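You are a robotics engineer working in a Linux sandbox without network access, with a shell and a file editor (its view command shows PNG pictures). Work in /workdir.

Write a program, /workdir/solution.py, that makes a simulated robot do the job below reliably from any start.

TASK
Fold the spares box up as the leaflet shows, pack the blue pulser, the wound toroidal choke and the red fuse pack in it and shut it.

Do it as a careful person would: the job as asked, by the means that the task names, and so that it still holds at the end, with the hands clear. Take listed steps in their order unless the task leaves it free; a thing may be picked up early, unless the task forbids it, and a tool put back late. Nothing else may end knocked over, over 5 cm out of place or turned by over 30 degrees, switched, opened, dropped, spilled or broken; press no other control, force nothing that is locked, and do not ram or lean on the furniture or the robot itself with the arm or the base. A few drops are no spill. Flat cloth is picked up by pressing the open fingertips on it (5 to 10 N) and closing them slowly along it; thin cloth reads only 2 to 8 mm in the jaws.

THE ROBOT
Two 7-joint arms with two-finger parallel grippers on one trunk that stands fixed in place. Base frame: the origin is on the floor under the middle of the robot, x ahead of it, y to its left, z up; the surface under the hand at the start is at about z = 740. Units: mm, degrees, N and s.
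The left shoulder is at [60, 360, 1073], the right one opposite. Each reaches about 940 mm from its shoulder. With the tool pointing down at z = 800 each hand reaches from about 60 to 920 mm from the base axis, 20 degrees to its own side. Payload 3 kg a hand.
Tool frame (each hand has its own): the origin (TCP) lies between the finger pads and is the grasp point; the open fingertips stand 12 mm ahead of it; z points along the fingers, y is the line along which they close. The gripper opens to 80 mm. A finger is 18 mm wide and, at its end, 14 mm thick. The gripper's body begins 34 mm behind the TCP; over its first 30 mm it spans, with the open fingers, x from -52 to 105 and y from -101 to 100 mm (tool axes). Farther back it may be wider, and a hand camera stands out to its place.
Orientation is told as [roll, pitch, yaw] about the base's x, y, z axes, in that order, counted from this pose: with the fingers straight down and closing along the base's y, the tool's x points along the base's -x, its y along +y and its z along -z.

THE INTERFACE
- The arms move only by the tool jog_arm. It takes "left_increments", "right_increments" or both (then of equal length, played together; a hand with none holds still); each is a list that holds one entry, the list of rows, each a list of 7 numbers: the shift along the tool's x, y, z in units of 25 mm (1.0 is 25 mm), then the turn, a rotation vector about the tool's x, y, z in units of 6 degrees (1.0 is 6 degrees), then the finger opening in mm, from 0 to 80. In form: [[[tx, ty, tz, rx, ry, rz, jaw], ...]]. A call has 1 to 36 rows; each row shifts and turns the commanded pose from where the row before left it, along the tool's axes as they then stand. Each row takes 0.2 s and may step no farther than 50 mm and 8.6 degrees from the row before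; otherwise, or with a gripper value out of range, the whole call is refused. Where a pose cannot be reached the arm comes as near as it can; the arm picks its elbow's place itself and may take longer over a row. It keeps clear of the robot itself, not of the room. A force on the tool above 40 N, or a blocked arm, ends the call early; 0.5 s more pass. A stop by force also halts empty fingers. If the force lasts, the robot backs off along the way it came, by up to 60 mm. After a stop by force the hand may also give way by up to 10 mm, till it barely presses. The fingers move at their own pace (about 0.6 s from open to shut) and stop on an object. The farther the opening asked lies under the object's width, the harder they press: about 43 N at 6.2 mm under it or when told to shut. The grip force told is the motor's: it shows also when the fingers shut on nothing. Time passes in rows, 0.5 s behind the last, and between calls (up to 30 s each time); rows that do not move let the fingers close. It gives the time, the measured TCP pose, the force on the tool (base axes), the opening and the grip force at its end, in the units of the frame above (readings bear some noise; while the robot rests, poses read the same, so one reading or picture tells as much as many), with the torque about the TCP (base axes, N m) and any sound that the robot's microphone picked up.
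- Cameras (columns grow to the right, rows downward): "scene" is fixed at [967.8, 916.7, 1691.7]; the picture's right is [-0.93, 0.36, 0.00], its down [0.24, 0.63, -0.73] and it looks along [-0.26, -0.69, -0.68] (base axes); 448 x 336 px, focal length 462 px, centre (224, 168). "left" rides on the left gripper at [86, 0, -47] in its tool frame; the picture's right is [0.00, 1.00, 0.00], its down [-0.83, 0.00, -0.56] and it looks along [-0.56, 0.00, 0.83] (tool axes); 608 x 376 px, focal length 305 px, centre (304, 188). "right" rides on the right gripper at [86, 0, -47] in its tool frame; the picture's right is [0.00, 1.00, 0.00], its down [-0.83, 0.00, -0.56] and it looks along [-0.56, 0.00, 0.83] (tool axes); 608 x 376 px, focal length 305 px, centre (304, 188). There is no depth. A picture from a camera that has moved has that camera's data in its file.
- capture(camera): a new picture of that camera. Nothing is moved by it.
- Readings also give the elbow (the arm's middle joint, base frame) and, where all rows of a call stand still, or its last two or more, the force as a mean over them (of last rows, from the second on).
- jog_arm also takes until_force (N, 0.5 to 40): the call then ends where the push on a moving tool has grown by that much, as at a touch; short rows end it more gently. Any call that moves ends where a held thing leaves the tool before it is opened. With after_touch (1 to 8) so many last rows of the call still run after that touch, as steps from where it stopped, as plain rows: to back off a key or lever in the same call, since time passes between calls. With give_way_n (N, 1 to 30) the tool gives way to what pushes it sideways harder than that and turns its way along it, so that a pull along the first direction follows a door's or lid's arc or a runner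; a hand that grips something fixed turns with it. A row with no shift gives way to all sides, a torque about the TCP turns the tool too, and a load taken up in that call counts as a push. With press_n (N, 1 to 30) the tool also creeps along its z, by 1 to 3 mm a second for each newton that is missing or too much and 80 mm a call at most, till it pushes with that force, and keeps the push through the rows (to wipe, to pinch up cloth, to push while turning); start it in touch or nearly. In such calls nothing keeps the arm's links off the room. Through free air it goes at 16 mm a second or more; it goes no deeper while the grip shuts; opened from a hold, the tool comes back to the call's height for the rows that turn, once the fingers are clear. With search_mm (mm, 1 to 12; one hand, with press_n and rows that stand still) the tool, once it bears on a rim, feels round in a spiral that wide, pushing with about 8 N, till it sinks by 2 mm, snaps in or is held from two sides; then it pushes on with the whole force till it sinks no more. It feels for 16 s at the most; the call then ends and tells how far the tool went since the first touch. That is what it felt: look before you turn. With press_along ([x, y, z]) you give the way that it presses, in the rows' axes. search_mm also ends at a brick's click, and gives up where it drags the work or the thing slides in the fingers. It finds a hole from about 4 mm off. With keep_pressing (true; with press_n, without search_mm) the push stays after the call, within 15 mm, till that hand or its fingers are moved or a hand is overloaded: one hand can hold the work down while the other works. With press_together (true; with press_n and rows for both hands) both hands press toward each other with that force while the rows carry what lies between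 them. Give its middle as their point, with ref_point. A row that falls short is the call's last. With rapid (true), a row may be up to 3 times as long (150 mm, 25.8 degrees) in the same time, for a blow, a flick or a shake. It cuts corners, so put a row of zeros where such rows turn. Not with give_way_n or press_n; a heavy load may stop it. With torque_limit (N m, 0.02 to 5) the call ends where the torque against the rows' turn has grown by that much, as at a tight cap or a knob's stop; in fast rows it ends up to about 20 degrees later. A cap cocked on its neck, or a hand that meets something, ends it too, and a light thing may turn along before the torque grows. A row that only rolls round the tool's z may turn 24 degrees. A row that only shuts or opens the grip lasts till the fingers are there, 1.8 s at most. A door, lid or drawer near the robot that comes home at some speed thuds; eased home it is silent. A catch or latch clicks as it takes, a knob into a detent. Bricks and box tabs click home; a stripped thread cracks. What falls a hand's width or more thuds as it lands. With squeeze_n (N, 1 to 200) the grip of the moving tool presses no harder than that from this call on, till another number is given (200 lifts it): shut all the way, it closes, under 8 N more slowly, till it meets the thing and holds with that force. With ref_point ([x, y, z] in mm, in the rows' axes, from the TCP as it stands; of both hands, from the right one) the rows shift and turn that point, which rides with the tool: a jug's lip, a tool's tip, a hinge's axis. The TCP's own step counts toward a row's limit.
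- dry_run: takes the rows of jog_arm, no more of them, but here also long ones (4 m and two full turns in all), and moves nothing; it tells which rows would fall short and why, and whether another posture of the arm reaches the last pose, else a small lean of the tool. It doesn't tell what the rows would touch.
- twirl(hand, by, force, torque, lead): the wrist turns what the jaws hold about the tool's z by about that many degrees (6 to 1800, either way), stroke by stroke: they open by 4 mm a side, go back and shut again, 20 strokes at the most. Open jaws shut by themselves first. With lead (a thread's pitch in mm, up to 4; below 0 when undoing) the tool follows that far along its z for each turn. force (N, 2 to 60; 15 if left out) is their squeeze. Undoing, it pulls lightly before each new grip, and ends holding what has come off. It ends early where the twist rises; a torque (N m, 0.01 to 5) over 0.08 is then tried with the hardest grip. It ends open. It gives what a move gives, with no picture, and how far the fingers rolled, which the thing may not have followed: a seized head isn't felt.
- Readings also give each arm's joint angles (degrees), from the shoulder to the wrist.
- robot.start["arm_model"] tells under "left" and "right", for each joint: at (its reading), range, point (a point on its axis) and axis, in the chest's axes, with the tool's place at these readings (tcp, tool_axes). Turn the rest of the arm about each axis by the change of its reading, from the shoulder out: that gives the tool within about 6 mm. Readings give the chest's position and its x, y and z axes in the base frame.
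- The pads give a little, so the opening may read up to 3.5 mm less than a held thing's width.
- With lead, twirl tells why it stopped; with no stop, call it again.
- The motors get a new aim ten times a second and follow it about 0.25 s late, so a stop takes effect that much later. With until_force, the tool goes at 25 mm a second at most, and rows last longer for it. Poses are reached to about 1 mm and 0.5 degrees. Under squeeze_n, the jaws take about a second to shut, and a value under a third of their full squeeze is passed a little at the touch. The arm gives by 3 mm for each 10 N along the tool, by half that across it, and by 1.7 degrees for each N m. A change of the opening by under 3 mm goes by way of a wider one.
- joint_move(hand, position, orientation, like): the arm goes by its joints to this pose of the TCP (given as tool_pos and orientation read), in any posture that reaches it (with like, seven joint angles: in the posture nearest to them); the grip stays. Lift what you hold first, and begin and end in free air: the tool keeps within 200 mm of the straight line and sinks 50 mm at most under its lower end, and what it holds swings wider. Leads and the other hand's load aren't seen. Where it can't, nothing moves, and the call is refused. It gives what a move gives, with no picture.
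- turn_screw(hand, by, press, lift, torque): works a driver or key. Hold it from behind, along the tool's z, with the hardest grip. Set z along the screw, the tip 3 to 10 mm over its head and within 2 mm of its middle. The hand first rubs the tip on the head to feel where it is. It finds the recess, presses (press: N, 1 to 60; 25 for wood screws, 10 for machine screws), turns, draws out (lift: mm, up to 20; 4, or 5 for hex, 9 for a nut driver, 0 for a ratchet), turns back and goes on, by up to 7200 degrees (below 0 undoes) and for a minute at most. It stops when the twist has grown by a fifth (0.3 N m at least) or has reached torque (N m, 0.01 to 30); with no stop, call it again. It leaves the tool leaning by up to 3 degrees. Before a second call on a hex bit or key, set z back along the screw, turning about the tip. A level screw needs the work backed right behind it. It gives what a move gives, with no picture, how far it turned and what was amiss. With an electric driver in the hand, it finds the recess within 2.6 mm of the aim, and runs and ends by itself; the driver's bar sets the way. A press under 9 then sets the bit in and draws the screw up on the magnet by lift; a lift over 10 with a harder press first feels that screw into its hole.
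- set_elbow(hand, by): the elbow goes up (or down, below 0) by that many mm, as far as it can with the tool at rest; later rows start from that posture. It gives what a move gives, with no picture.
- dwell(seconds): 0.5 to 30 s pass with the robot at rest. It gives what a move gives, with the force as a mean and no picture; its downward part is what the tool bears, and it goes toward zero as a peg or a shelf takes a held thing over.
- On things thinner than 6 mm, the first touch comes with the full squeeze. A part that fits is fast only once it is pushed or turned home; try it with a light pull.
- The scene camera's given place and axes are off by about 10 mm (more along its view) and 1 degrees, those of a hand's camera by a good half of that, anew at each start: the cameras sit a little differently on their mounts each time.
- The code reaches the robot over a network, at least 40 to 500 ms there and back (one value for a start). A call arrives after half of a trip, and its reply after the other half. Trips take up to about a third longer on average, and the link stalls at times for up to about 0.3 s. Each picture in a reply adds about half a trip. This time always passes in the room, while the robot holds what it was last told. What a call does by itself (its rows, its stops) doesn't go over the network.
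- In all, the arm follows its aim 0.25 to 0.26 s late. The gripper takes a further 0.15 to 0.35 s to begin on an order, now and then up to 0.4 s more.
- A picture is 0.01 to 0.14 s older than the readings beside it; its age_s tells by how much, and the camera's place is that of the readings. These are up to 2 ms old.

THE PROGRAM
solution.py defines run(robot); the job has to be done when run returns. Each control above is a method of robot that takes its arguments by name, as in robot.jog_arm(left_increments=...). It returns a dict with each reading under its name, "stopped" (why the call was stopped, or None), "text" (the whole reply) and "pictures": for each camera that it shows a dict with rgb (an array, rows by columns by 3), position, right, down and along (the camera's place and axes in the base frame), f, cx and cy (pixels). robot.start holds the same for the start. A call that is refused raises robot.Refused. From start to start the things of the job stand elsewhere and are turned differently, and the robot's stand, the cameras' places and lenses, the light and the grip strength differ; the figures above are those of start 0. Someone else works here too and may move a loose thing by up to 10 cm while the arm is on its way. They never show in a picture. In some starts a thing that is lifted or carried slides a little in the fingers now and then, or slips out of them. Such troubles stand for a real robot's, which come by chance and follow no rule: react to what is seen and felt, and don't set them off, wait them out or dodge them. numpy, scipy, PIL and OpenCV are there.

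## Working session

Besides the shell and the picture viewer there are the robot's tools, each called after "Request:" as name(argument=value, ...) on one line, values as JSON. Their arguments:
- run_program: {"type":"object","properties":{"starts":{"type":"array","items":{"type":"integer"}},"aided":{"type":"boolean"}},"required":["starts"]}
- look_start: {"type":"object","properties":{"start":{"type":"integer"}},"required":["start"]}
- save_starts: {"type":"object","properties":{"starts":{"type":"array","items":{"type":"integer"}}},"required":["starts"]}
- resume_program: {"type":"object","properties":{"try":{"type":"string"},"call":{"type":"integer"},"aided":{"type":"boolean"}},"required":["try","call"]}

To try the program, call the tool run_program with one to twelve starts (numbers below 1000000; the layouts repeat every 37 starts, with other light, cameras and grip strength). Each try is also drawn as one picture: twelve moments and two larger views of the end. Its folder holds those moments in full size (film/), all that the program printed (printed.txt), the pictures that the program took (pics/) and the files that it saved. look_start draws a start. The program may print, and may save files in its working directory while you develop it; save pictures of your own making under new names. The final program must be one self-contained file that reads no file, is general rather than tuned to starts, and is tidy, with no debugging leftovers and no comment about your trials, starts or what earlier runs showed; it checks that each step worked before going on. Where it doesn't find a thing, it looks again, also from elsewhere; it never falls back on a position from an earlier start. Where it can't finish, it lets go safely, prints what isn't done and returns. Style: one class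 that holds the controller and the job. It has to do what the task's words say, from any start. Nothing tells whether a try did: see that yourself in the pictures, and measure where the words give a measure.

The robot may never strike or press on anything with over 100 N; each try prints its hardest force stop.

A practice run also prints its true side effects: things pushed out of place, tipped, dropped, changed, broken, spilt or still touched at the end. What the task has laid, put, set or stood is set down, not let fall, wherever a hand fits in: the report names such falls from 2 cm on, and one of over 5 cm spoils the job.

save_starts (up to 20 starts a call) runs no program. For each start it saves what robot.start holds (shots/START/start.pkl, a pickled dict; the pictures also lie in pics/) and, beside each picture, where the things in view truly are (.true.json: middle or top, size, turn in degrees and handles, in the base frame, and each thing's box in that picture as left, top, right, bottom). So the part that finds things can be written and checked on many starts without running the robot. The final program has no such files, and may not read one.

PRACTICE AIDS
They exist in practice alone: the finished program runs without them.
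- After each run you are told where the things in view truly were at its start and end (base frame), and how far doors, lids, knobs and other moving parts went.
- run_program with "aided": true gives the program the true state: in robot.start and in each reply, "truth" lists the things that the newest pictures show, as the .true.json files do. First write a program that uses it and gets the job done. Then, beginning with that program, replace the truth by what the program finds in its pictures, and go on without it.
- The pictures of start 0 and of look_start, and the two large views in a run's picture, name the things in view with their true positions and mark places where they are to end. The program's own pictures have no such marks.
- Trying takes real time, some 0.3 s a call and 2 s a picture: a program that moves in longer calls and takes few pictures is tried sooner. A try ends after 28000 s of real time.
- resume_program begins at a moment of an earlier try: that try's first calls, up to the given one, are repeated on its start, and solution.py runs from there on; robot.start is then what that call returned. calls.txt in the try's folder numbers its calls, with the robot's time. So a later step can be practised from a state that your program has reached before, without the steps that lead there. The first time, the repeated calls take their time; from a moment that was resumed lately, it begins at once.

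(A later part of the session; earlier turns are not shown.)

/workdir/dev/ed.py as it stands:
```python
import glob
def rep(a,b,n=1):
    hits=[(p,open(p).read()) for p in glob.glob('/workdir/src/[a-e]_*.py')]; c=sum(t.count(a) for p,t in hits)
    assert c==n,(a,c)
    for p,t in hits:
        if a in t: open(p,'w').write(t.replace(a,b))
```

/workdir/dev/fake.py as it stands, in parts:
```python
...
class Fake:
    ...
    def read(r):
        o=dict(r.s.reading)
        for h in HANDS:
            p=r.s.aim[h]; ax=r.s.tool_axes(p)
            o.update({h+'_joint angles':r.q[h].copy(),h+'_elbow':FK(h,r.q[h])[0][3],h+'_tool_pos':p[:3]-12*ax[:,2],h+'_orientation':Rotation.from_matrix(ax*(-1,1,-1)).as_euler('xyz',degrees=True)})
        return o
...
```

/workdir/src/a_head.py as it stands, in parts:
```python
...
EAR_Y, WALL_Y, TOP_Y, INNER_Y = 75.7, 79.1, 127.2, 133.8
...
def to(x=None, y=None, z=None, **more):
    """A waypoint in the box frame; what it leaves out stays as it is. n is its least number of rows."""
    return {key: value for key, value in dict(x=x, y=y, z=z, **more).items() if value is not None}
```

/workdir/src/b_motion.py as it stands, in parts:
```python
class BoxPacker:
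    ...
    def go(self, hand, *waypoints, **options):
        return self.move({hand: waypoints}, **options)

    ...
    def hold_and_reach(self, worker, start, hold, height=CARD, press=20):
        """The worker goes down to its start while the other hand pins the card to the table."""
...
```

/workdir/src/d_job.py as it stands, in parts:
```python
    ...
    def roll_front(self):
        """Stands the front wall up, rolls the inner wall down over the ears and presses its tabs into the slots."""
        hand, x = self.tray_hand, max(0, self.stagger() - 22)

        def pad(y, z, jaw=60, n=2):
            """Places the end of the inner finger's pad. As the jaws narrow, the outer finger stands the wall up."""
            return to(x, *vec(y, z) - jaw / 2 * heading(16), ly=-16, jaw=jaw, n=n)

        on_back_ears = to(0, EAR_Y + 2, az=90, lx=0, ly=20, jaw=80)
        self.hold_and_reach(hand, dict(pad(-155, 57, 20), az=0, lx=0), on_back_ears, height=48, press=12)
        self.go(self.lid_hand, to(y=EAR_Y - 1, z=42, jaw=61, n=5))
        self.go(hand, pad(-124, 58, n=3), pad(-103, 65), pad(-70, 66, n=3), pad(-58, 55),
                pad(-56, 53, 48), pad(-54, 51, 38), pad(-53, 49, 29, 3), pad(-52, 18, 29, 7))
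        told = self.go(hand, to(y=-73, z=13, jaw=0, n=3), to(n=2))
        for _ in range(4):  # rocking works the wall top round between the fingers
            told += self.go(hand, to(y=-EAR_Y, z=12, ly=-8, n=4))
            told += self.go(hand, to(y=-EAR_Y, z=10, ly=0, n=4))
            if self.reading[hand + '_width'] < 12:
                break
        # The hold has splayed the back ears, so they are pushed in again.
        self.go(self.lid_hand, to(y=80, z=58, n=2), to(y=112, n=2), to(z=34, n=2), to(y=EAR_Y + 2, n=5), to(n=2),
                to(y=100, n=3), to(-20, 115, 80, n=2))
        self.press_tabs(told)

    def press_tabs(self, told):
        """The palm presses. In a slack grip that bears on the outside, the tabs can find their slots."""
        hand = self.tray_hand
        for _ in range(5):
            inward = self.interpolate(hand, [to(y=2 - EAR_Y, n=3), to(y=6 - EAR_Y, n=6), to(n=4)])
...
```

```bash
cd /workdir && dev/G 143 0 999 220
```

```text
#119 fit q0.82 err[-0.7 -1.4 0.4] 
#119 part pack True [-0.5 -1.1 -1.8] least0.86
#120 station t318 A[-29.7 114.3 129.9] F[0 0 0] w50 B[10.7 -132.1 130.5] F[-1 -1 0] w60 | box=[-1 1]-0t0 LS=87 RS=87 LF=86 RF=85 LB=89 RB=88 FW=52 WT=37 IW=76
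#121 hold_and_reach t319 B[10.6 -135.4 69.] F[0 0 0] w60 A[-31.6 112.4 71.5] F[0 0 0] w50 |
#122 hold_and_reach t320 B[8.4 -133.1 43.7] F[-1 -1 5] w57 A[-31.8 112.4 14.1] F[0 0 1] w50 | box=[-2 8]-0t0 FW=40 WT=48 IW=74 // stopped in row 4 (right hand): t
#123 hold_and_reach t323 B[11.6 -136.8 23.6] F[-2 -1 2] w60 A[-29.6 115.2 5.9] F[-6 -5 19] w50 | box=[0 24]-0t0 LF=83 RF=83 FW=6 WT=46 IW=100
#124 raise_front t330 B[10.9 -116.5 110.8] F[0 0 0] w70 | box=[1 23]-0t0 FW=22 WT=37 IW=75
#125 rise t332 A[-32.7 115.2 131.] F[0 0 -1] w50 B[12.5 -115.1 129.8] F[1 1 -1] w70 | box=[0 24]-0t0
#127 fit q0.82 err[-1.5 -1. 0.6] 
#128 station t336 A[-33.2 115.9 130.3] F[0 0 0] w50 B[11.5 -135.5 129.6] F[0 0 0] w60 | box=[0 2]-1t0
#129 hold_and_reach t338 B[11. -134.4 70.4] F[0 -1 0] w60 A[-33.1 115.4 71.3] F[1 0 0] w50 | 
#130 hold_and_reach t340 B[10.6 -135.4 23.2] F[0 1 1] w60 A[-31.5 114.6 5.8] F[-4 -4 18] w50 | box=[1 -9]-1t0 LF=85 RF=85 FW=8 WT=48 IW=115
#131 raise_front t347 B[9.4 -116.7 109.7] F[0 1 1] w69 | box=[3 -8]-1t0 RF=83 FW=28 WT=38 IW=76
#132 rise t349 A[-32.3 112.5 133.8] F[0 -1 1] w50 B[11.1 -115.6 129.9] F[1 1 1] w69 | 
#134 fit q0.84 err[-1.1 0. 0.1] 
#134 part pack True [-1.3 -4.2 -0.3] least0.86
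#135 station t354 A[-30.9 114.1 130.6] F[0 0 0] w50 B[9.3 -135.6 129.4] F[0 1 -1] w59 | box=[0 1]-0t0
#136 hold_and_reach t355 B[11.3 -134.6 69.6] F[0 0 0] w59 A[-32. 114.1 70.6] F[0 0 -1] w50 | 
#137 hold_and_reach t357 B[11.8 -135.5 23.2] F[0 1 3] w60 A[-30.8 114.7 5.7] F[-4 -3 18] w50 | box=[0 -1]-0t0 RF=85 FW=9 WT=48 IW=114
#138 raise_front t364 B[12.9 -115.9 110.5] F[1 0 0] w69 | RF=83 FW=24 WT=38 IW=75
#139 rise t366 A[-32. 114.2 132.6] F[0 1 0] w50 B[12.5 -116. 129.3] F[0 0 0] w69 | 
#141 fit q0.84 err[-0.4 0.3 0.5] 
#141 part pack True [0.6 2.1 -2.2] least0.86
ont()
 ~~~~~~~~~~~~^^
 File "solution.py", line 1021, in fold_front
 self.step('raising the front wall', lambda: edge_height() > 68,
 ~~~~~~~~~^^^^^^^^^^^^^^^^^^^^^^^^^^^^^^^^^^^^^^^^^^^^^^^^^^^^^^
 self.raise_front, dict(zip(FRONT, (41, 12, 38))))
 ^^^^^^^^^^^^^^^^^^^^^^^^^^^^^^^^^^^^^^^^^^^^^^^^^
 File "solution.py", line 824, in step
 raise RuntimeError(f'{what} did not work')
RuntimeError: raising the front wall did not work
```

```bash
cd /workdir && cat > /tmp/e.py <<'E'
exec(open('/workdir/dev/ed.py').read())
rep('''        on_back_ears = to(0, EAR_Y + 2, az=90, lx=0, ly=20, jaw=80)
        self.hold_and_reach(hand, dict(pad(-155, 57, 20), az=0, lx=0), on_back_ears, height=48, press=12)
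        self.go(self.lid_hand, to(y=EAR_Y - 1, z=42, jaw=61, n=5))
        self.go(hand, pad(-124, 58, n=3), pad(-103, 65), pad(-70, 66, n=3), pad(-58, 55),
                pad(-56, 53, 48), pad(-54, 51, 38), pad(-53, 49, 29, 3), pad(-52, 18, 29, 7))
''','''        if self.angle['wall top'] + self.angle['inner wall'] < 98:
            start, *over = (pad(-155, 57, 20), pad(-124, 58, n=3), pad(-103, 65), pad(-70, 66, n=3), pad(-58, 55),
                            pad(-56, 53, 48), pad(-54, 51, 38))
        else:  # it has been rolled over before and has sprung back
            start, *over = pad(-55, 58, 80), *(pad(jaw - 85, 42 + jaw / 4.5, jaw, 3) for jaw in range(80, 30, -10))
        on_back_ears = to(0, EAR_Y + 2, az=90, lx=0, ly=20, jaw=80)
        self.hold_and_reach(hand, dict(start, az=0, lx=0), on_back_ears, height=48, press=12)
        self.go(self.lid_hand, to(y=EAR_Y - 1, z=42, jaw=61, n=5))
        self.go(hand, *over, pad(-53, 49, 29, 3), pad(-52, 18, 29, 7))
''')
E
python3 /tmp/e.py;  dev/mk "s.aim={h:s.measured(h) for h in HANDS}; s.origin=vec(450.487,16.557,740); s.yaw=-66.26; s.survey(dict(zip(FRONT,(89,85,95)))); s.step('lock', lambda: s.front_slope() > 255, s.roll_front, dict(zip(FRONT, (89, 85, 95))))" Logged 138_start403 117
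```

```text
(no output)
```

Request:
resume_program(try="137_start403", call=132, aided=true)

```text
start 403: the program ran to its end; ended at 361 s after 24 calls; force stops 0; side effects: none; picture: runs/144_start403/film.png
truly, at the start (base frame, mm): spares box middle [404.0, 2.0, 741.0], turned -67.0 degrees; blue pulser middle [834.0, -155.0, 750.0], turned 126.0 degrees; spares box inside top [405.0, 2.0, 743.0], turned -67.0 degrees; wound toroidal choke middle [612.0, -149.0, 750.0], turned -85.0 degrees; red fuse pack middle [521.0, -192.0, 750.0], turned -15.0 degrees; leaflet middle [648.0, -357.0, 873.0], turned -178.0 degrees; spares box right front ear middle [349.0, -136.0, 741.0], turned to -0.0 degrees (shut 90.0, open 0.0); spares box right side middle [445.0, -95.0, 741.0], turned to -0.0 degrees (shut 90.0, open 0.0); spares box left lid wing middle [554.0, 170.0, 741.0], turned to 0.0 degrees (shut 90.0, open 0.0); spares box left back ear middle [457.0, 139.0, 741.0], turned to 0.0 degrees (shut 90.0, open 0.0); spares box lid middle [589.0, 81.0, 741.0], turned to -0.0 degrees (shut 90.0, open 0.0); spares box lid flap middle [675.0, 117.0, 741.0], turned to 0.0 degrees (shut 90.0, open 0.0); spares box right back ear middle [540.0, -55.0, 741.0], turned to 0.0 degrees (shut 90.0, open 0.0); spares box back wall middle [499.0, 42.0, 741.0], turned to -0.0 degrees (shut 90.0, open 0.0); spares box front wall middle [309.0, -39.0, 741.0], turned to -0.0 degrees (shut 90.0, open 0.0); spares box wall top middle [284.0, -49.0, 741.0], turned to -0.0 degrees (shut 90.0, open 0.0)
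truly, at the end (base frame, mm): spares box middle [460.0, 15.0, 742.0], turned -66.0 degrees; blue pulser middle [834.0, -155.0, 750.0], turned 126.0 degrees; spares box inside top [462.0, 16.0, 743.0], turned -66.0 degrees; wound toroidal choke middle [612.0, -149.0, 750.0], turned -85.0 degrees; red fuse pack middle [521.0, -192.0, 750.0], turned -15.0 degrees; spares box wall top middle [391.0, -16.0, 790.0], turned to 87.8 degrees (shut 90.0, open 0.0); spares box inner wall middle [394.0, -14.0, 766.0], turned to 91.4 degrees (shut 90.0, open 0.0); spares box front wall middle [388.0, -17.0, 766.0], turned to 89.4 degrees (shut 90.0, open 0.0); spares box left back ear middle [507.0, 96.0, 766.0], turned to 89.0 degrees (shut 90.0, open 0.0); spares box right front ear middle [412.0, -64.0, 766.0], turned to 89.6 degrees (shut 90.0, open 0.0); spares box left front ear middle [369.0, 32.0, 766.0], turned to 89.6 degrees (shut 90.0, open 0.0); spares box back wall middle [554.0, 58.0, 742.0], turned to -0.0 degrees (shut 90.0, open 0.0); spares box right back ear middle [552.0, -3.0, 766.0], turned to 88.5 degrees (shut 90.0, open 0.0); spares box right side middle [494.0, -59.0, 766.0], turned to 89.9 degrees (shut 90.0, open 0.0); spares box left side middle [427.0, 90.0, 766.0], turned to 89.2 degrees (shut 90.0, open 0.0); spares box lid middle [644.0, 98.0, 741.0], turned to 0.0 degrees (shut 90.0, open 0.0)
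truly, parts that move: spares box right front ear turns from 90 (shut) to 0 (open) degrees: -0 at the start, -0 to 90.1 on the way, 89.6 at the end; spares box right side turns from 90 (shut) to 0 (open) degrees: -0 at the start, -0 to 91.5 on the way, 89.9 at the end; spares box left lid wing turns from 90 (shut) to 0 (open) degrees: 0 at the start, 0 to 0 on the way, 0 at the end; spares box left back ear turns from 90 (shut) to 0 (open) degrees: 0 at the start, 0 to 96.8 on the way, 89 at the end; spares box lid turns from 90 (shut) to 0 (open) degrees: -0 at the start, -0.1 to 0.2 on the way, 0 at the end; spares box lid flap turns from 90 (shut) to 0 (open) degrees: 0 at the start, 0 to 0 on the way, 0 at the end; spares box right back ear turns from 90 (shut) to 0 (open) degrees: 0 at the start, 0 to 94.8 on the way, 88.5 at the end; spares box back wall turns from 90 (shut) to 0 (open) degrees: -0 at the start, -0.5 to 0.1 on the way, -0 at the end
```

```bash
cd /workdir && dev/G 144 0 999 200
```

```text
#119 fit q0.82 err[-0.7 -1.4 0.4] 
#119 part pack True [0.1 0. 0.4] least0.86
#120 station t318 A[1. 77.8 130.2] F[0 0 0] w80 B[8.8 -91.2 129.9] F[-1 -1 0] w80 | box=[-1 1]-0t0 LS=87 RS=87 LF=86 RF=85 LB=89 RB=88 FW=52 WT=37 IW=76
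#121 hold_and_reach t319 B[8.9 -93.3 69.1] F[0 0 0] w80 A[-0.5 76.4 71.3] F[0 0 0] w80 | 
#122 joint_move right [75. 16. -27. 154. -6. -3. -58.]
#123 hold_and_reach t323 B[8.8 -93.3 46.7] F[0 0 0] w80 A[-0. 78.2 49.3] F[-2 0 5] w80 | LB=87
#124 bear_on t325 A[0.4 78.4 48.8] F[-2 1 8] w80 | box=[0 1]-0t0 LS=89 RB=86
#125 bear_on t326 A[1.2 80.8 47.6] F[-3 1 14] w78 | LF=88 LB=83 RB=82
#126 roll_front t328 A[0.1 76.5 45.3] F[2 0 7] w60 | box=[3 0]-0t0 LS=92 RS=90 RF=88 LB=92 RB=91
#127 roll_front t335 B[9.1 -65.1 13.] F[0 1 0] w29 | box=[4 2]1t0 LF=90 RF=90 LB=96 RB=95 FW=88 WT=49 IW=105
#128 roll_front t336 B[8.3 -70.8 11.6] F[-2 3 0] w13 | RS=92 FW=91 WT=58 IW=121
#129 roll_front t338 B[7.8 -73.8 11.6] F[-2 3 0] w11 | box=[3 0]-0t0 LB=94 RB=92 WT=60
#130 roll_front t339 B[8.1 -75.8 11.2] F[-1 -3 7] w9 | box=[4 0]1t0 LB=92 IW=119
#131 roll_front t343 A[-19.9 113.7 80.] F[-1 0 0] w61 | LB=89 RB=89
#132 press_tabs t346 B[7.1 -69.4 4.6] F[0 -11 29] w13 | box=[2 4]1t0 LS=89 RS=90 WT=88 IW=92 // heard: click, click
#133 press_tabs t347 B[7. -68.8 4.7] F[0 0 2] w9 | box=[2 8]1t0 // stopped in row 2 (right hand): the held thing left the tool; the commanded pose is now the measured one
#134 press_tabs t350 B[9.5 -73.5 4.9] F[1 1 6] w9 A[-19.9 114.5 80.2] F[0 0 -1] w61 | box=[5 3]-0t0
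#135 press_tabs t353 B[10.3 -75.4 8.9] F[1 0 0] w70 | box=[6 0]-0t0 FW=89
#136 press_tabs t356 B[8.3 -72.5 55.3] F[1 0 0] w0 | 
#137 bear_on t358 B[8.6 -72.1 51.] F[3 -6 25] w0 | FW=91
#138 bear_on t360 B[8.5 -72.1 50.8] F[7 -6 32] w0 | 
#139 rise t361 A[-20. 114.1 130.1] F[1 0 1] w61 B[6.9 -72.7 129.5] F[-1 0 -1] w0 | FW=89
#141 fit q0.78 err[-0.8 0.1 0.1] 
#141 part pack True [0.1 -0.9 -0.6] least0.86
```

```bash
cd /workdir && cat > /tmp/e.py <<'E'
exec(open('/workdir/dev/ed.py').read())
rep('''        told = self.go(hand, to(y=-73, z=13, jaw=0, n=3), to(n=2))''','''        self.go(hand, to(y=-73, z=13, jaw=0, n=3), to(n=2))''')
rep('''            told += self.go(hand, to(y=-EAR_Y, z=12, ly=-8, n=4))
            told += self.go(hand, to(y=-EAR_Y, z=10, ly=0, n=4))''','''            self.go(hand, to(y=-EAR_Y, z=12, ly=-8, n=4))
            self.go(hand, to(y=-EAR_Y, z=10, ly=0, n=4))''')
rep('''        self.press_tabs(told)

    def press_tabs(self, told):
        """The palm presses. In a slack grip that bears on the outside, the tabs can find their slots."""
        hand = self.tray_hand
''','''        self.press_tabs()

    def press_tabs(self):
        """Presses with the palm. In a slack grip that bears on the outside, the tabs can find their slots."""
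        hand, told = self.tray_hand, \'\'
''')
E
python3 /tmp/e.py; grep -n "def roll_front" -A48 src/d_job.py | cut -d- -f2- | tail -32; awk 'length>120' src/*; cp -r src /tmp/src_145; dev/mk 's.run()' Logged
```

```text
        self.go(hand, to(y=-73, z=13, jaw=0, n=3), to(n=2))
        for _ in range(4):  # rocking works the wall top round between the fingers
            self.go(hand, to(y=-EAR_Y, z=12, ly=-8, n=4))
            self.go(hand, to(y=-EAR_Y, z=10, ly=0, n=4))
            if self.reading[hand + '_width'] < 12:
                break
        # The hold has splayed the back ears, so they are pushed in again.
        self.go(self.lid_hand, to(y=80, z=58, n=2), to(y=112, n=2), to(z=34, n=2), to(y=EAR_Y + 2, n=5), to(n=2),
                to(y=100, n=3), to(-20, 115, 80, n=2))
        self.press_tabs()

    def press_tabs(self):
        """Presses with the palm. In a slack grip that bears on the outside, the tabs can find their slots."""
        hand, told = self.tray_hand, ''
        for _ in range(5):
            inward = self.interpolate(hand, [to(y=2 - EAR_Y, n=3), to(y=6 - EAR_Y, n=6), to(n=4)])
            told += self.jog({hand: inward}, squeeze_n=2, press_n=30)
            self.aim[hand][2] = self.measured(hand)[2] - ARM_GIVE * self.force(hand)[2]
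            told += self.go(hand, to(z=3, n=3), to(y=-EAR_Y, n=2), to(n=3), squeeze_n=200)
            if 'click' in told:
                break
        self.go(hand, to(z=9, n=2), to(jaw=70, n=4))
        if 'click' in told:  # a last press on its top sets the double wall square
            self.go(hand, to(z=62, n=3), to(jaw=0, n=5), to(y=1 - EAR_Y, z=55, n=2))
            self.bear_on(hand, lambda depth: to(z=52 - depth), vec(0, 0, 1), 11, 32)

    def fold_front(self):
        def edge_height():
            return self.outlines(self.angle)['inner wall'][1, 2] - TABLE

        self.step('lifting the inner wall', lambda: self.front_slope() > 55,
                  self.curl_front, dict(zip(FRONT, (0, 15, 58))))
```

Request:
run_program(starts=[403,396,440,399,402,389,392,397,405,371,388,395], aided=true)

```text
start 403: the program ran to its end; ended at 628 s after 294 calls; force stops 1, the hardest at 40 N; side effects: none; picture: runs/145_start403/film.png
truly, at the start (base frame, mm): spares box middle [404.0, 2.0, 741.0], turned -67.0 degrees; blue pulser middle [834.0, -155.0, 750.0], turned 126.0 degrees; spares box inside top [405.0, 2.0, 743.0], turned -67.0 degrees; wound toroidal choke middle [612.0, -149.0, 750.0], turned -85.0 degrees; red fuse pack middle [521.0, -192.0, 750.0], turned -15.0 degrees; leaflet middle [648.0, -357.0, 873.0], turned -178.0 degrees; spares box right front ear middle [349.0, -136.0, 741.0], turned to -0.0 degrees (shut 90.0, open 0.0); spares box right side middle [445.0, -95.0, 741.0], turned to -0.0 degrees (shut 90.0, open 0.0); spares box left lid wing middle [554.0, 170.0, 741.0], turned to 0.0 degrees (shut 90.0, open 0.0); spares box left back ear middle [457.0, 139.0, 741.0], turned to 0.0 degrees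 (shut 90.0, open 0.0); spares box lid middle [589.0, 81.0, 741.0], turned to -0.0 degrees (shut 90.0, open 0.0); spares box lid flap middle [675.0, 117.0, 741.0], turned to 0.0 degrees (shut 90.0, open 0.0); spares box right back ear middle [540.0, -55.0, 741.0], turned to 0.0 degrees (shut 90.0, open 0.0); spares box back wall middle [499.0, 42.0, 741.0], turned to -0.0 degrees (shut 90.0, open 0.0); spares box front wall middle [309.0, -39.0, 741.0], turned to -0.0 degrees (shut 90.0, open 0.0); spares box wall top middle [284.0, -49.0, 741.0], turned to -0.0 degrees (shut 90.0, open 0.0)
truly, at the end (base frame, mm): spares box wall top middle [345.0, -36.0, 790.0], turned to 82.6 degrees (shut 90.0, open 0.0); spares box lid middle [419.0, 1.0, 788.0], turned to 93.6 degrees (shut 90.0, open 0.0); spares box lid flap middle [352.0, -32.0, 767.0], turned to 86.1 degrees (shut 90.0, open 0.0); spares box inner wall middle [348.0, -34.0, 767.0], turned to 96.5 degrees (shut 90.0, open 0.0); spares box front wall middle [342.0, -37.0, 766.0], turned to 89.4 degrees (shut 90.0, open 0.0); spares box back wall middle [485.0, 32.0, 766.0], turned to 87.5 degrees (shut 90.0, open 0.0); spares box right lid wing middle [449.0, -67.0, 770.0], turned to 98.6 degrees (shut 90.0, open 0.0); spares box right side middle [449.0, -76.0, 766.0], turned to 90.0 degrees (shut 90.0, open 0.0); spares box left lid wing middle [385.0, 66.0, 770.0], turned to 98.9 degrees (shut 90.0, open 0.0); spares box left side middle [377.0, 71.0, 766.0], turned to 89.4 degrees (shut 90.0, open 0.0); leaflet middle [648.0, -357.0, 873.0], turned -178.0 degrees; small toroid middle [922.0, 45.0, 757.0], turned 180.0 degrees
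truly, parts that move: spares box right front ear turns from 90 (shut) to 0 (open) degrees: -0 at the start, -56.7 to 90.5 on the way, 89.6 at the end; spares box right side turns from 90 (shut) to 0 (open) degrees: -0 at the start, -0 to 154.3 on the way, 90 at the end; spares box left lid wing turns from 90 (shut) to 0 (open) degrees: 0 at the start, -0.1 to 172 on the way, 98.9 at the end; spares box left back ear turns from 90 (shut) to 0 (open) degrees: 0 at the start, -58.9 to 98.9 on the way, 89.5 at the end; spares box lid turns from 90 (shut) to 0 (open) degrees: -0 at the start, -0.1 to 93.6 on the way, 93.6 at the end; spares box lid flap turns from 90 (shut) to 0 (open) degrees: 0 at the start, 0 to 122.1 on the way, 86.1 at the end; spares box right back ear turns from 90 (shut) to 0 (open) degrees: 0 at the start, -56.6 to 96.7 on the way, 89.4 at the end; spares box back wall turns from 90 (shut) to 0 (open) degrees: -0 at the start, -0.8 to 90.5 on the way, 87.5 at the end

start 396: the program ran to its end; ended at 692 s after 290 calls; force stops 0; side effects: none; picture: runs/145_start396/film.png
truly, at the start (base frame, mm): spares box middle [500.0, 28.0, 741.0], turned -80.0 degrees; blue pulser middle [779.0, -253.0, 750.0], turned 70.0 degrees; spares box inside top [501.0, 29.0, 743.0], turned -80.0 degrees; wound toroidal choke middle [560.0, -167.0, 750.0], turned 163.0 degrees; red fuse pack middle [380.0, -193.0, 750.0], turned -108.0 degrees; leaflet middle [480.0, -372.0, 873.0], turned -172.0 degrees; spares box left side middle [481.0, 133.0, 741.0], turned to 0.0 degrees (shut 90.0, open 0.0); spares box front wall middle [398.0, 11.0, 741.0], turned to -0.0 degrees (shut 90.0, open 0.0); spares box left front ear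 middle [378.0, 114.0, 741.0], turned to -0.0 degrees (shut 90.0, open 0.0); spares box back wall middle [601.0, 46.0, 741.0], turned to -0.0 degrees (shut 90.0, open 0.0); spares box wall top middle [371.0, 6.0, 741.0], turned to -0.0 degrees (shut 90.0, open 0.0); spares box left back ear middle [582.0, 150.0, 741.0], turned to 0.0 degrees (shut 90.0, open 0.0); spares box right side middle [518.0, -76.0, 741.0], turned to 0.0 degrees (shut 90.0, open 0.0); spares box inner wall middle [344.0, 1.0, 741.0], turned to 0.0 degrees (shut 90.0, open 0.0); spares box right front ear middle [414.0, -94.0, 741.0], turned to -0.0 degrees (shut 90.0, open 0.0); spares box right back ear middle [619.0, -58.0, 741.0], turned to 0.0 degrees (shut 90.0, open 0.0)
truly, at the end (base frame, mm): spares box wall top middle [356.0, -13.0, 790.0], turned to 85.2 degrees (shut 90.0, open 0.0); spares box lid middle [437.0, 5.0, 788.0], turned to 93.0 degrees (shut 90.0, open 0.0); spares box lid flap middle [364.0, -11.0, 768.0], turned to 86.8 degrees (shut 90.0, open 0.0); spares box inner wall middle [360.0, -12.0, 766.0], turned to 93.9 degrees (shut 90.0, open 0.0); spares box front wall middle [353.0, -14.0, 766.0], turned to 89.4 degrees (shut 90.0, open 0.0); spares box back wall middle [508.0, 21.0, 766.0], turned to 88.0 degrees (shut 90.0, open 0.0); spares box right lid wing middle [450.0, -68.0, 770.0], turned to 98.9 degrees (shut 90.0, open 0.0); spares box right side middle [448.0, -76.0, 766.0], turned to 89.5 degrees (shut 90.0, open 0.0); spares box left lid wing middle [418.0, 77.0, 770.0], turned to 99.3 degrees (shut 90.0, open 0.0); spares box left side middle [412.0, 84.0, 766.0], turned to 89.3 degrees (shut 90.0, open 0.0); leaflet middle [480.0, -372.0, 873.0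], turned -172.0 degrees; small toroid middle [922.0, 45.0, 757.0], turned 180.0 degrees
truly, parts that move: spares box left side turns from 90 (shut) to 0 (open) degrees: 0 at the start, 0 to 154.5 on the way, 89.3 at the end; spares box front wall turns from 90 (shut) to 0 (open) degrees: -0 at the start, -0.2 to 90.6 on the way, 89.4 at the end; spares box left front ear turns from 90 (shut) to 0 (open) degrees: -0 at the start, -57.3 to 91.7 on the way, 89.6 at the end; spares box back wall turns from 90 (shut) to 0 (open) degrees: -0 at the start, -1 to 90.5 on the way, 88 at the end; spares box wall top turns from 90 (shut) to 0 (open) degrees: -0 at the start, -0 to 89.4 on the way, 85.2 at the end; spares box left back ear turns from 90 (shut) to 0 (open) degrees: 0 at the start, -57.3 to 96.2 on the way, 89.4 at the end; spares box right side turns from 90 (shut) to 0 (open) degrees: 0 at the start, 0 to 155.3 on the way, 89.5 at the end; spares box inner wall turns from 90 (shut) to 0 (open) degrees: 0 at the start, 0 to 136.4 on the way, 93.9 at the end

start 440: the program ran to its end; ended at 623 s after 285 calls; force stops 3, the hardest at 40 N; side effects: none; picture: runs/145_start440/film.png
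truly, at the start (base frame, mm): spares box middle [404.0, 2.0, 741.0], turned -67.0 degrees; blue pulser middle [834.0, -155.0, 750.0], turned 126.0 degrees; spares box inside top [405.0, 2.0, 743.0], turned -67.0 degrees; wound toroidal choke middle [612.0, -149.0, 750.0], turned -85.0 degrees; red fuse pack middle [521.0, -192.0, 750.0], turned -15.0 degrees; spares box lid middle [589.0, 81.0, 741.0], turned to -0.0 degrees (shut 90.0, open 0.0); leaflet middle [648.0, -357.0, 873.0], turned -178.0 degrees; spares box left lid wing middle [554.0, 170.0, 741.0], turned to 0.0 degrees (shut 90.0, open 0.0); spares box lid flap middle [675.0, 117.0, 741.0], turned to 0.0 degrees (shut 90.0, open 0.0); spares box back wall middle [499.0, 42.0, 741.0], turned to -0.0 degrees (shut 90.0, open 0.0); spares box right lid wing middle [629.0, -6.0, 741.0], turned to 0.0 degrees (shut 90.0, open 0.0); spares box left back ear middle [457.0, 139.0, 741.0], turned to 0.0 degrees (shut 90.0, open 0.0); spares box right back ear middle [540.0, -55.0, 741.0], turned to 0.0 degrees (shut 90.0, open 0.0); spares box right front ear middle [349.0, -136.0, 741.0], turned to -0.0 degrees (shut 90.0, open 0.0); spares box left side middle [362.0, 99.0, 741.0], turned to 0.0 degrees (shut 90.0, open 0.0); spares box right side middle [445.0, -95.0, 741.0], turned to -0.0 degrees (shut 90.0, open 0.0)
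truly, at the end (base frame, mm): spares box inside top [412.0, -2.0, 743.0], turned -66.0 degrees; spares box wall top middle [341.0, -34.0, 790.0], turned to 83.2 degrees (shut 90.0, open 0.0); spares box lid middle [415.0, 0.0, 787.0], turned to 93.3 degrees (shut 90.0, open 0.0); spares box inner wall middle [344.0, -32.0, 767.0], turned to 95.9 degrees (shut 90.0, open 0.0); spares box front wall middle [338.0, -35.0, 766.0], turned to 89.4 degrees (shut 90.0, open 0.0); spares box lid flap middle [348.0, -30.0, 764.0], turned to 86.7 degrees (shut 90.0, open 0.0); spares box back wall middle [483.0, 30.0, 766.0], turned to 89.0 degrees (shut 90.0, open 0.0); spares box right lid wing middle [444.0, -69.0, 768.0], turned to 98.4 degrees (shut 90.0, open 0.0); spares box right side middle [443.0, -77.0, 766.0], turned to 90.1 degrees (shut 90.0, open 0.0); spares box left lid wing middle [383.0, 67.0, 768.0], turned to 98.5 degrees (shut 90.0, open 0.0); spares box left side middle [377.0, 72.0, 766.0], turned to 89.5 degrees (shut 90.0, open 0.0); leaflet middle [648.0, -357.0, 873.0], turned -178.0 degrees
truly, parts that move: spares box lid turns from 90 (shut) to 0 (open) degrees: -0 at the start, -0.3 to 93.3 on the way, 93.3 at the end; spares box left lid wing turns from 90 (shut) to 0 (open) degrees: 0 at the start, 0 to 172 on the way, 98.5 at the end; spares box lid flap turns from 90 (shut) to 0 (open) degrees: 0 at the start, 0 to 123 on the way, 86.7 at the end; spares box back wall turns from 90 (shut) to 0 (open) degrees: -0 at the start, -0.8 to 90.5 on the way, 89 at the end; spares box right lid wing turns from 90 (shut) to 0 (open) degrees: 0 at the start, 0 to 172 on the way, 98.4 at the end; spares box left back ear turns from 90 (shut) to 0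 (open) degrees: 0 at the start, -48.3 to 93.9 on the way, 89.5 at the end; spares box right back ear turns from 90 (shut) to 0 (open) degrees: 0 at the start, -54.4 to 97.6 on the way, 89.5 at the end; spares box right front ear turns from 90 (shut) to 0 (open) degrees: -0 at the start, -54.4 to 90.1 on the way, 89.6 at the end

start 399: the program ran to its end; ended at 729 s after 298 calls; force stops 2, the hardest at 40 N; side effects: none; picture: runs/145_start399/film.png
truly, at the start (base frame, mm): spares box middle [605.0, 80.0, 741.0], turned -15.0 degrees; blue pulser middle [843.0, 30.0, 750.0], turned -132.0 degrees; spares box inside top [605.0, 82.0, 743.0], turned -15.0 degrees; wound toroidal choke middle [772.0, -35.0, 750.0], turned -105.0 degrees; red fuse pack middle [463.0, -132.0, 750.0], turned -49.0 degrees; spares box left back ear middle [529.0, 206.0, 741.0], turned to 0.0 degrees (shut 90.0, open 0.0); spares box left lid wing middle [564.0, 302.0, 741.0], turned to 0.0 degrees (shut 90.0, open 0.0); leaflet middle [833.0, -201.0, 873.0], turned -138.0 degrees; spares box inner wall middle [565.0, -72.0, 741.0], turned to 0.0 degrees (shut 90.0, open 0.0); spares box wall top middle [572.0, -46.0, 741.0], turned to -0.0 degrees (shut 90.0, open 0.0); spares box left side middle [503.0, 107.0, 741.0], turned to 0.0 degrees (shut 90.0, open 0.0); spares box right front ear middle [680.0, -48.0, 741.0], turned to -0.0 degrees (shut 90.0, open 0.0); spares box back wall middle [631.0, 180.0, 741.0], turned to -0.0 degrees (shut 90.0, open 0.0); spares box front wall middle [579.0, -20.0, 741.0], turned to -0.0 degrees (shut 90.0, open 0.0); spares box lid middle [655.0, 275.0, 741.0], turned to -0.0 degrees (shut 90.0, open 0.0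); spares box left front ear middle [476.0, 5.0, 741.0], turned to -0.0 degrees (shut 90.0, open 0.0)
truly, at the end (base frame, mm): spares box wall top middle [560.0, -149.0, 790.0], turned to 82.7 degrees (shut 90.0, open 0.0); spares box lid middle [582.0, -70.0, 791.0], turned to 90.7 degrees (shut 90.0, open 0.0); spares box lid flap middle [562.0, -141.0, 773.0], turned to 88.9 degrees (shut 90.0, open 0.0); spares box inner wall middle [561.0, -145.0, 767.0], turned to 96.4 degrees (shut 90.0, open 0.0); spares box front wall middle [559.0, -152.0, 766.0], turned to 89.4 degrees (shut 90.0, open 0.0); spares box right lid wing middle [653.0, -93.0, 773.0], turned to 98.7 degrees (shut 90.0, open 0.0); spares box back wall middle [603.0, 1.0, 766.0], turned to 88.2 degrees (shut 90.0, open 0.0); spares box right side middle [659.0, -98.0, 766.0], turned to 89.7 degrees (shut 90.0, open 0.0); spares box left lid wing middle [510.0, -52.0, 773.0], turned to 97.8 degrees (shut 90.0, open 0.0); spares box left side middle [502.0, -53.0, 766.0], turned to 89.1 degrees (shut 90.0, open 0.0); leaflet middle [833.0, -201.0, 873.0], turned -138.0 degrees
truly, parts that move: spares box left back ear turns from 90 (shut) to 0 (open) degrees: 0 at the start, -29.5 to 95.4 on the way, 89.4 at the end; spares box left lid wing turns from 90 (shut) to 0 (open) degrees: 0 at the start, -0.1 to 169.8 on the way, 97.8 at the end; spares box inner wall turns from 90 (shut) to 0 (open) degrees: 0 at the start, 0 to 128.8 on the way, 96.4 at the end; spares box wall top turns from 90 (shut) to 0 (open) degrees: -0 at the start, -0 to 88 on the way, 82.7 at the end; spares box left side turns from 90 (shut) to 0 (open) degrees: 0 at the start, -0.1 to 147.3 on the way, 89.1 at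 the end; spares box right front ear turns from 90 (shut) to 0 (open) degrees: -0 at the start, -48.5 to 93.1 on the way, 89.6 at the end; spares box back wall turns from 90 (shut) to 0 (open) degrees: -0 at the start, -1.1 to 90.5 on the way, 88.2 at the end; spares box front wall turns from 90 (shut) to 0 (open) degrees: -0 at the start, -0.1 to 90.7 on the way, 89.4 at the end

start 402: the program ran to its end; ended at 633 s after 301 calls; force stops 5, the hardest at 40 N; side effects: none; picture: runs/145_start402/film.png
truly, at the start (base frame, mm): spares box middle [547.0, 2.0, 741.0], turned -16.0 degrees; blue pulser middle [688.0, -129.0, 750.0], turned -130.0 degrees; spares box inside top [547.0, 4.0, 743.0], turned -16.0 degrees; wound toroidal choke middle [795.0, 117.0, 750.0], turned -22.0 degrees; red fuse pack middle [556.0, -258.0, 750.0], turned 1.0 degrees; spares box left back ear middle [474.0, 131.0, 741.0], turned to 0.0 degrees (shut 90.0, open 0.0); spares box left lid wing middle [512.0, 225.0, 741.0], turned to 0.0 degrees (shut 90.0, open 0.0); spares box back wall middle [576.0, 102.0, 741.0], turned to -0.0 degrees (shut 90.0, open 0.0); spares box lid middle [603.0, 196.0, 741.0], turned to -0.0 degrees (shut 90.0, open 0.0); spares box inner wall middle [503.0, -149.0, 741.0], turned to 0.0 degrees (shut 90.0, open 0.0); spares box wall top middle [510.0, -123.0, 741.0], turned to -0.0 degrees (shut 90.0, open 0.0); spares box left side middle [445.0, 32.0, 741.0], turned to 0.0 degrees (shut 90.0, open 0.0); spares box front wall middle [518.0, -97.0, 741.0], turned to -0.0 degrees (shut 90.0, open 0.0); spares box lid flap middle [629.0, 285.0, 741.0], turned to 0.0 degrees (shut 90.0, open 0.0); spares box right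 lid wing middle [696.0, 172.0, 741.0], turned to 0.0 degrees (shut 90.0, open 0.0); spares box right back ear middle [677.0, 71.0, 741.0], turned to 0.0 degrees (shut 90.0, open 0.0)
truly, at the end (base frame, mm): spares box wall top middle [518.0, -143.0, 790.0], turned to 86.5 degrees (shut 90.0, open 0.0); spares box lid middle [542.0, -63.0, 788.0], turned to 93.6 degrees (shut 90.0, open 0.0); spares box lid flap middle [520.0, -135.0, 767.0], turned to 86.1 degrees (shut 90.0, open 0.0); spares box inner wall middle [519.0, -139.0, 766.0], turned to 92.7 degrees (shut 90.0, open 0.0); spares box front wall middle [517.0, -146.0, 766.0], turned to 89.4 degrees (shut 90.0, open 0.0); spares box back wall middle [564.0, 7.0, 766.0], turned to 87.5 degrees (shut 90.0, open 0.0); spares box right lid wing middle [613.0, -87.0, 770.0], turned to 98.1 degrees (shut 90.0, open 0.0); spares box right side middle [618.0, -94.0, 766.0], turned to 89.8 degrees (shut 90.0, open 0.0); spares box left lid wing middle [470.0, -44.0, 770.0], turned to 98.3 degrees (shut 90.0, open 0.0); spares box left side middle [462.0, -46.0, 766.0], turned to 89.5 degrees (shut 90.0, open 0.0); leaflet middle [855.0, -193.0, 873.0], turned -135.0 degrees
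truly, parts that move: spares box left back ear turns from 90 (shut) to 0 (open) degrees: 0 at the start, -41.2 to 94.3 on the way, 89.4 at the end; spares box left lid wing turns from 90 (shut) to 0 (open) degrees: 0 at the start, -0.1 to 172 on the way, 98.3 at the end; spares box back wall turns from 90 (shut) to 0 (open) degrees: -0 at the start, -1.1 to 90.5 on the way, 87.5 at the end; spares box lid turns from 90 (shut) to 0 (open) degrees: -0 at the start, -0.4 to 93.6 on the way, 93.6 at the end; spares box inner wall turns from 90 (shut) to 0 (open) degrees: 0 at the start, 0 to 134.6 on the way, 92.7 at the end; spares box wall top turns from 90 (shut) to 0 (open) degrees: -0 at the start, -0 to 89.7 on the way, 86.5 at the end; spares box left side turns from 90 (shut) to 0 (open) degrees: 0 at the start, 0 to 150.1 on the way, 89.5 at the end; spares box front wall turns from 90 (shut) to 0 (open) degrees: -0 at the start, -0.2 to 90.6 on the way, 89.4 at the end

start 389: the program ran to its end; ended at 651 s after 302 calls; force stops 0; side effects: none; picture: runs/145_start389/film.png
truly, at the start (base frame, mm): spares box middle [517.0, -79.0, 741.0], turned -102.0 degrees; blue pulser middle [907.0, -283.0, 750.0], turned -36.0 degrees; spares box inside top [518.0, -80.0, 743.0], turned -102.0 degrees; wound toroidal choke middle [746.0, -296.0, 750.0], turned -26.0 degrees; red fuse pack middle [328.0, -269.0, 750.0], turned 66.0 degrees; leaflet middle [541.0, -489.0, 873.0], turned -173.0 degrees; spares box left front ear middle [437.0, 46.0, 741.0], turned to -0.0 degrees (shut 90.0, open 0.0); spares box left side middle [539.0, 24.0, 741.0], turned to -0.0 degrees (shut 90.0, open 0.0); spares box front wall middle [416.0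, -57.0, 741.0], turned to -0.0 degrees (shut 90.0, open 0.0); spares box wall top middle [389.0, -51.0, 741.0], turned to -0.0 degrees (shut 90.0, open 0.0); spares box inner wall middle [363.0, -46.0, 741.0], turned to 0.0 degrees (shut 90.0, open 0.0); spares box left back ear middle [639.0, 2.0, 741.0], turned to 0.0 degrees (shut 90.0, open 0.0); spares box right back ear middle [595.0, -204.0, 741.0], turned to 0.0 degrees (shut 90.0, open 0.0); spares box right side middle [494.0, -182.0, 741.0], turned to 0.0 degrees (shut 90.0, open 0.0); spares box back wall middle [618.0, -101.0, 741.0], turned to -0.0 degrees (shut 90.0, open 0.0); spares box right lid wing middle [696.0, -216.0, 741.0], turned to 0.0 degrees (shut 90.0, open 0.0)
truly, at the end (base frame, mm): spares box wall top middle [281.0, -41.0, 790.0], turned to 81.8 degrees (shut 90.0, open 0.0); spares box lid middle [363.0, -55.0, 792.0], turned to 90.8 degrees (shut 90.0, open 0.0); spares box lid flap middle [289.0, -42.0, 775.0], turned to 88.5 degrees (shut 90.0, open 0.0); spares box inner wall middle [284.0, -42.0, 767.0], turned to 97.2 degrees (shut 90.0, open 0.0); spares box front wall middle [277.0, -40.0, 766.0], turned to 89.5 degrees (shut 90.0, open 0.0); spares box right lid wing middle [347.0, -128.0, 774.0], turned to 98.4 degrees (shut 90.0, open 0.0); spares box right side middle [342.0, -134.0, 766.0], turned to 90.2 degrees (shut 90.0, open 0.0); spares box back wall middle [435.0, -67.0, 766.0], turned to 87.2 degrees (shut 90.0, open 0.0); spares box left lid wing middle [372.0, 19.0, 774.0], turned to 98.4 degrees (shut 90.0, open 0.0); spares box left side middle [369.0, 27.0, 766.0], turned to 89.2 degrees (shut 90.0, open 0.0); leaflet middle [541.0, -489.0, 873.0],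 turned -173.0 degrees
truly, parts that move: spares box left front ear turns from 90 (shut) to 0 (open) degrees: -0 at the start, -46.1 to 90.5 on the way, 89.6 at the end; spares box left side turns from 90 (shut) to 0 (open) degrees: -0 at the start, -0 to 151.4 on the way, 89.2 at the end; spares box front wall turns from 90 (shut) to 0 (open) degrees: -0 at the start, -0.2 to 90.7 on the way, 89.5 at the end; spares box wall top turns from 90 (shut) to 0 (open) degrees: -0 at the start, -0 to 87.9 on the way, 81.8 at the end; spares box inner wall turns from 90 (shut) to 0 (open) degrees: 0 at the start, 0 to 135.9 on the way, 97.2 at the end; spares box left back ear turns from 90 (shut) to 0 (open) degrees: 0 at the start, -46 to 94.6 on the way, 89.4 at the end; spares box right back ear turns from 90 (shut) to 0 (open) degrees: 0 at the start, -59.1 to 95.3 on the way, 89.4 at the end; spares box right side turns from 90 (shut) to 0 (open) degrees: 0 at the start, 0 to 155 on the way, 90.2 at the end

start 392: the program ran to its end; ended at 698 s after 312 calls; force stops 2, the hardest at 40 N; side effects: none; picture: runs/145_start392/film.png
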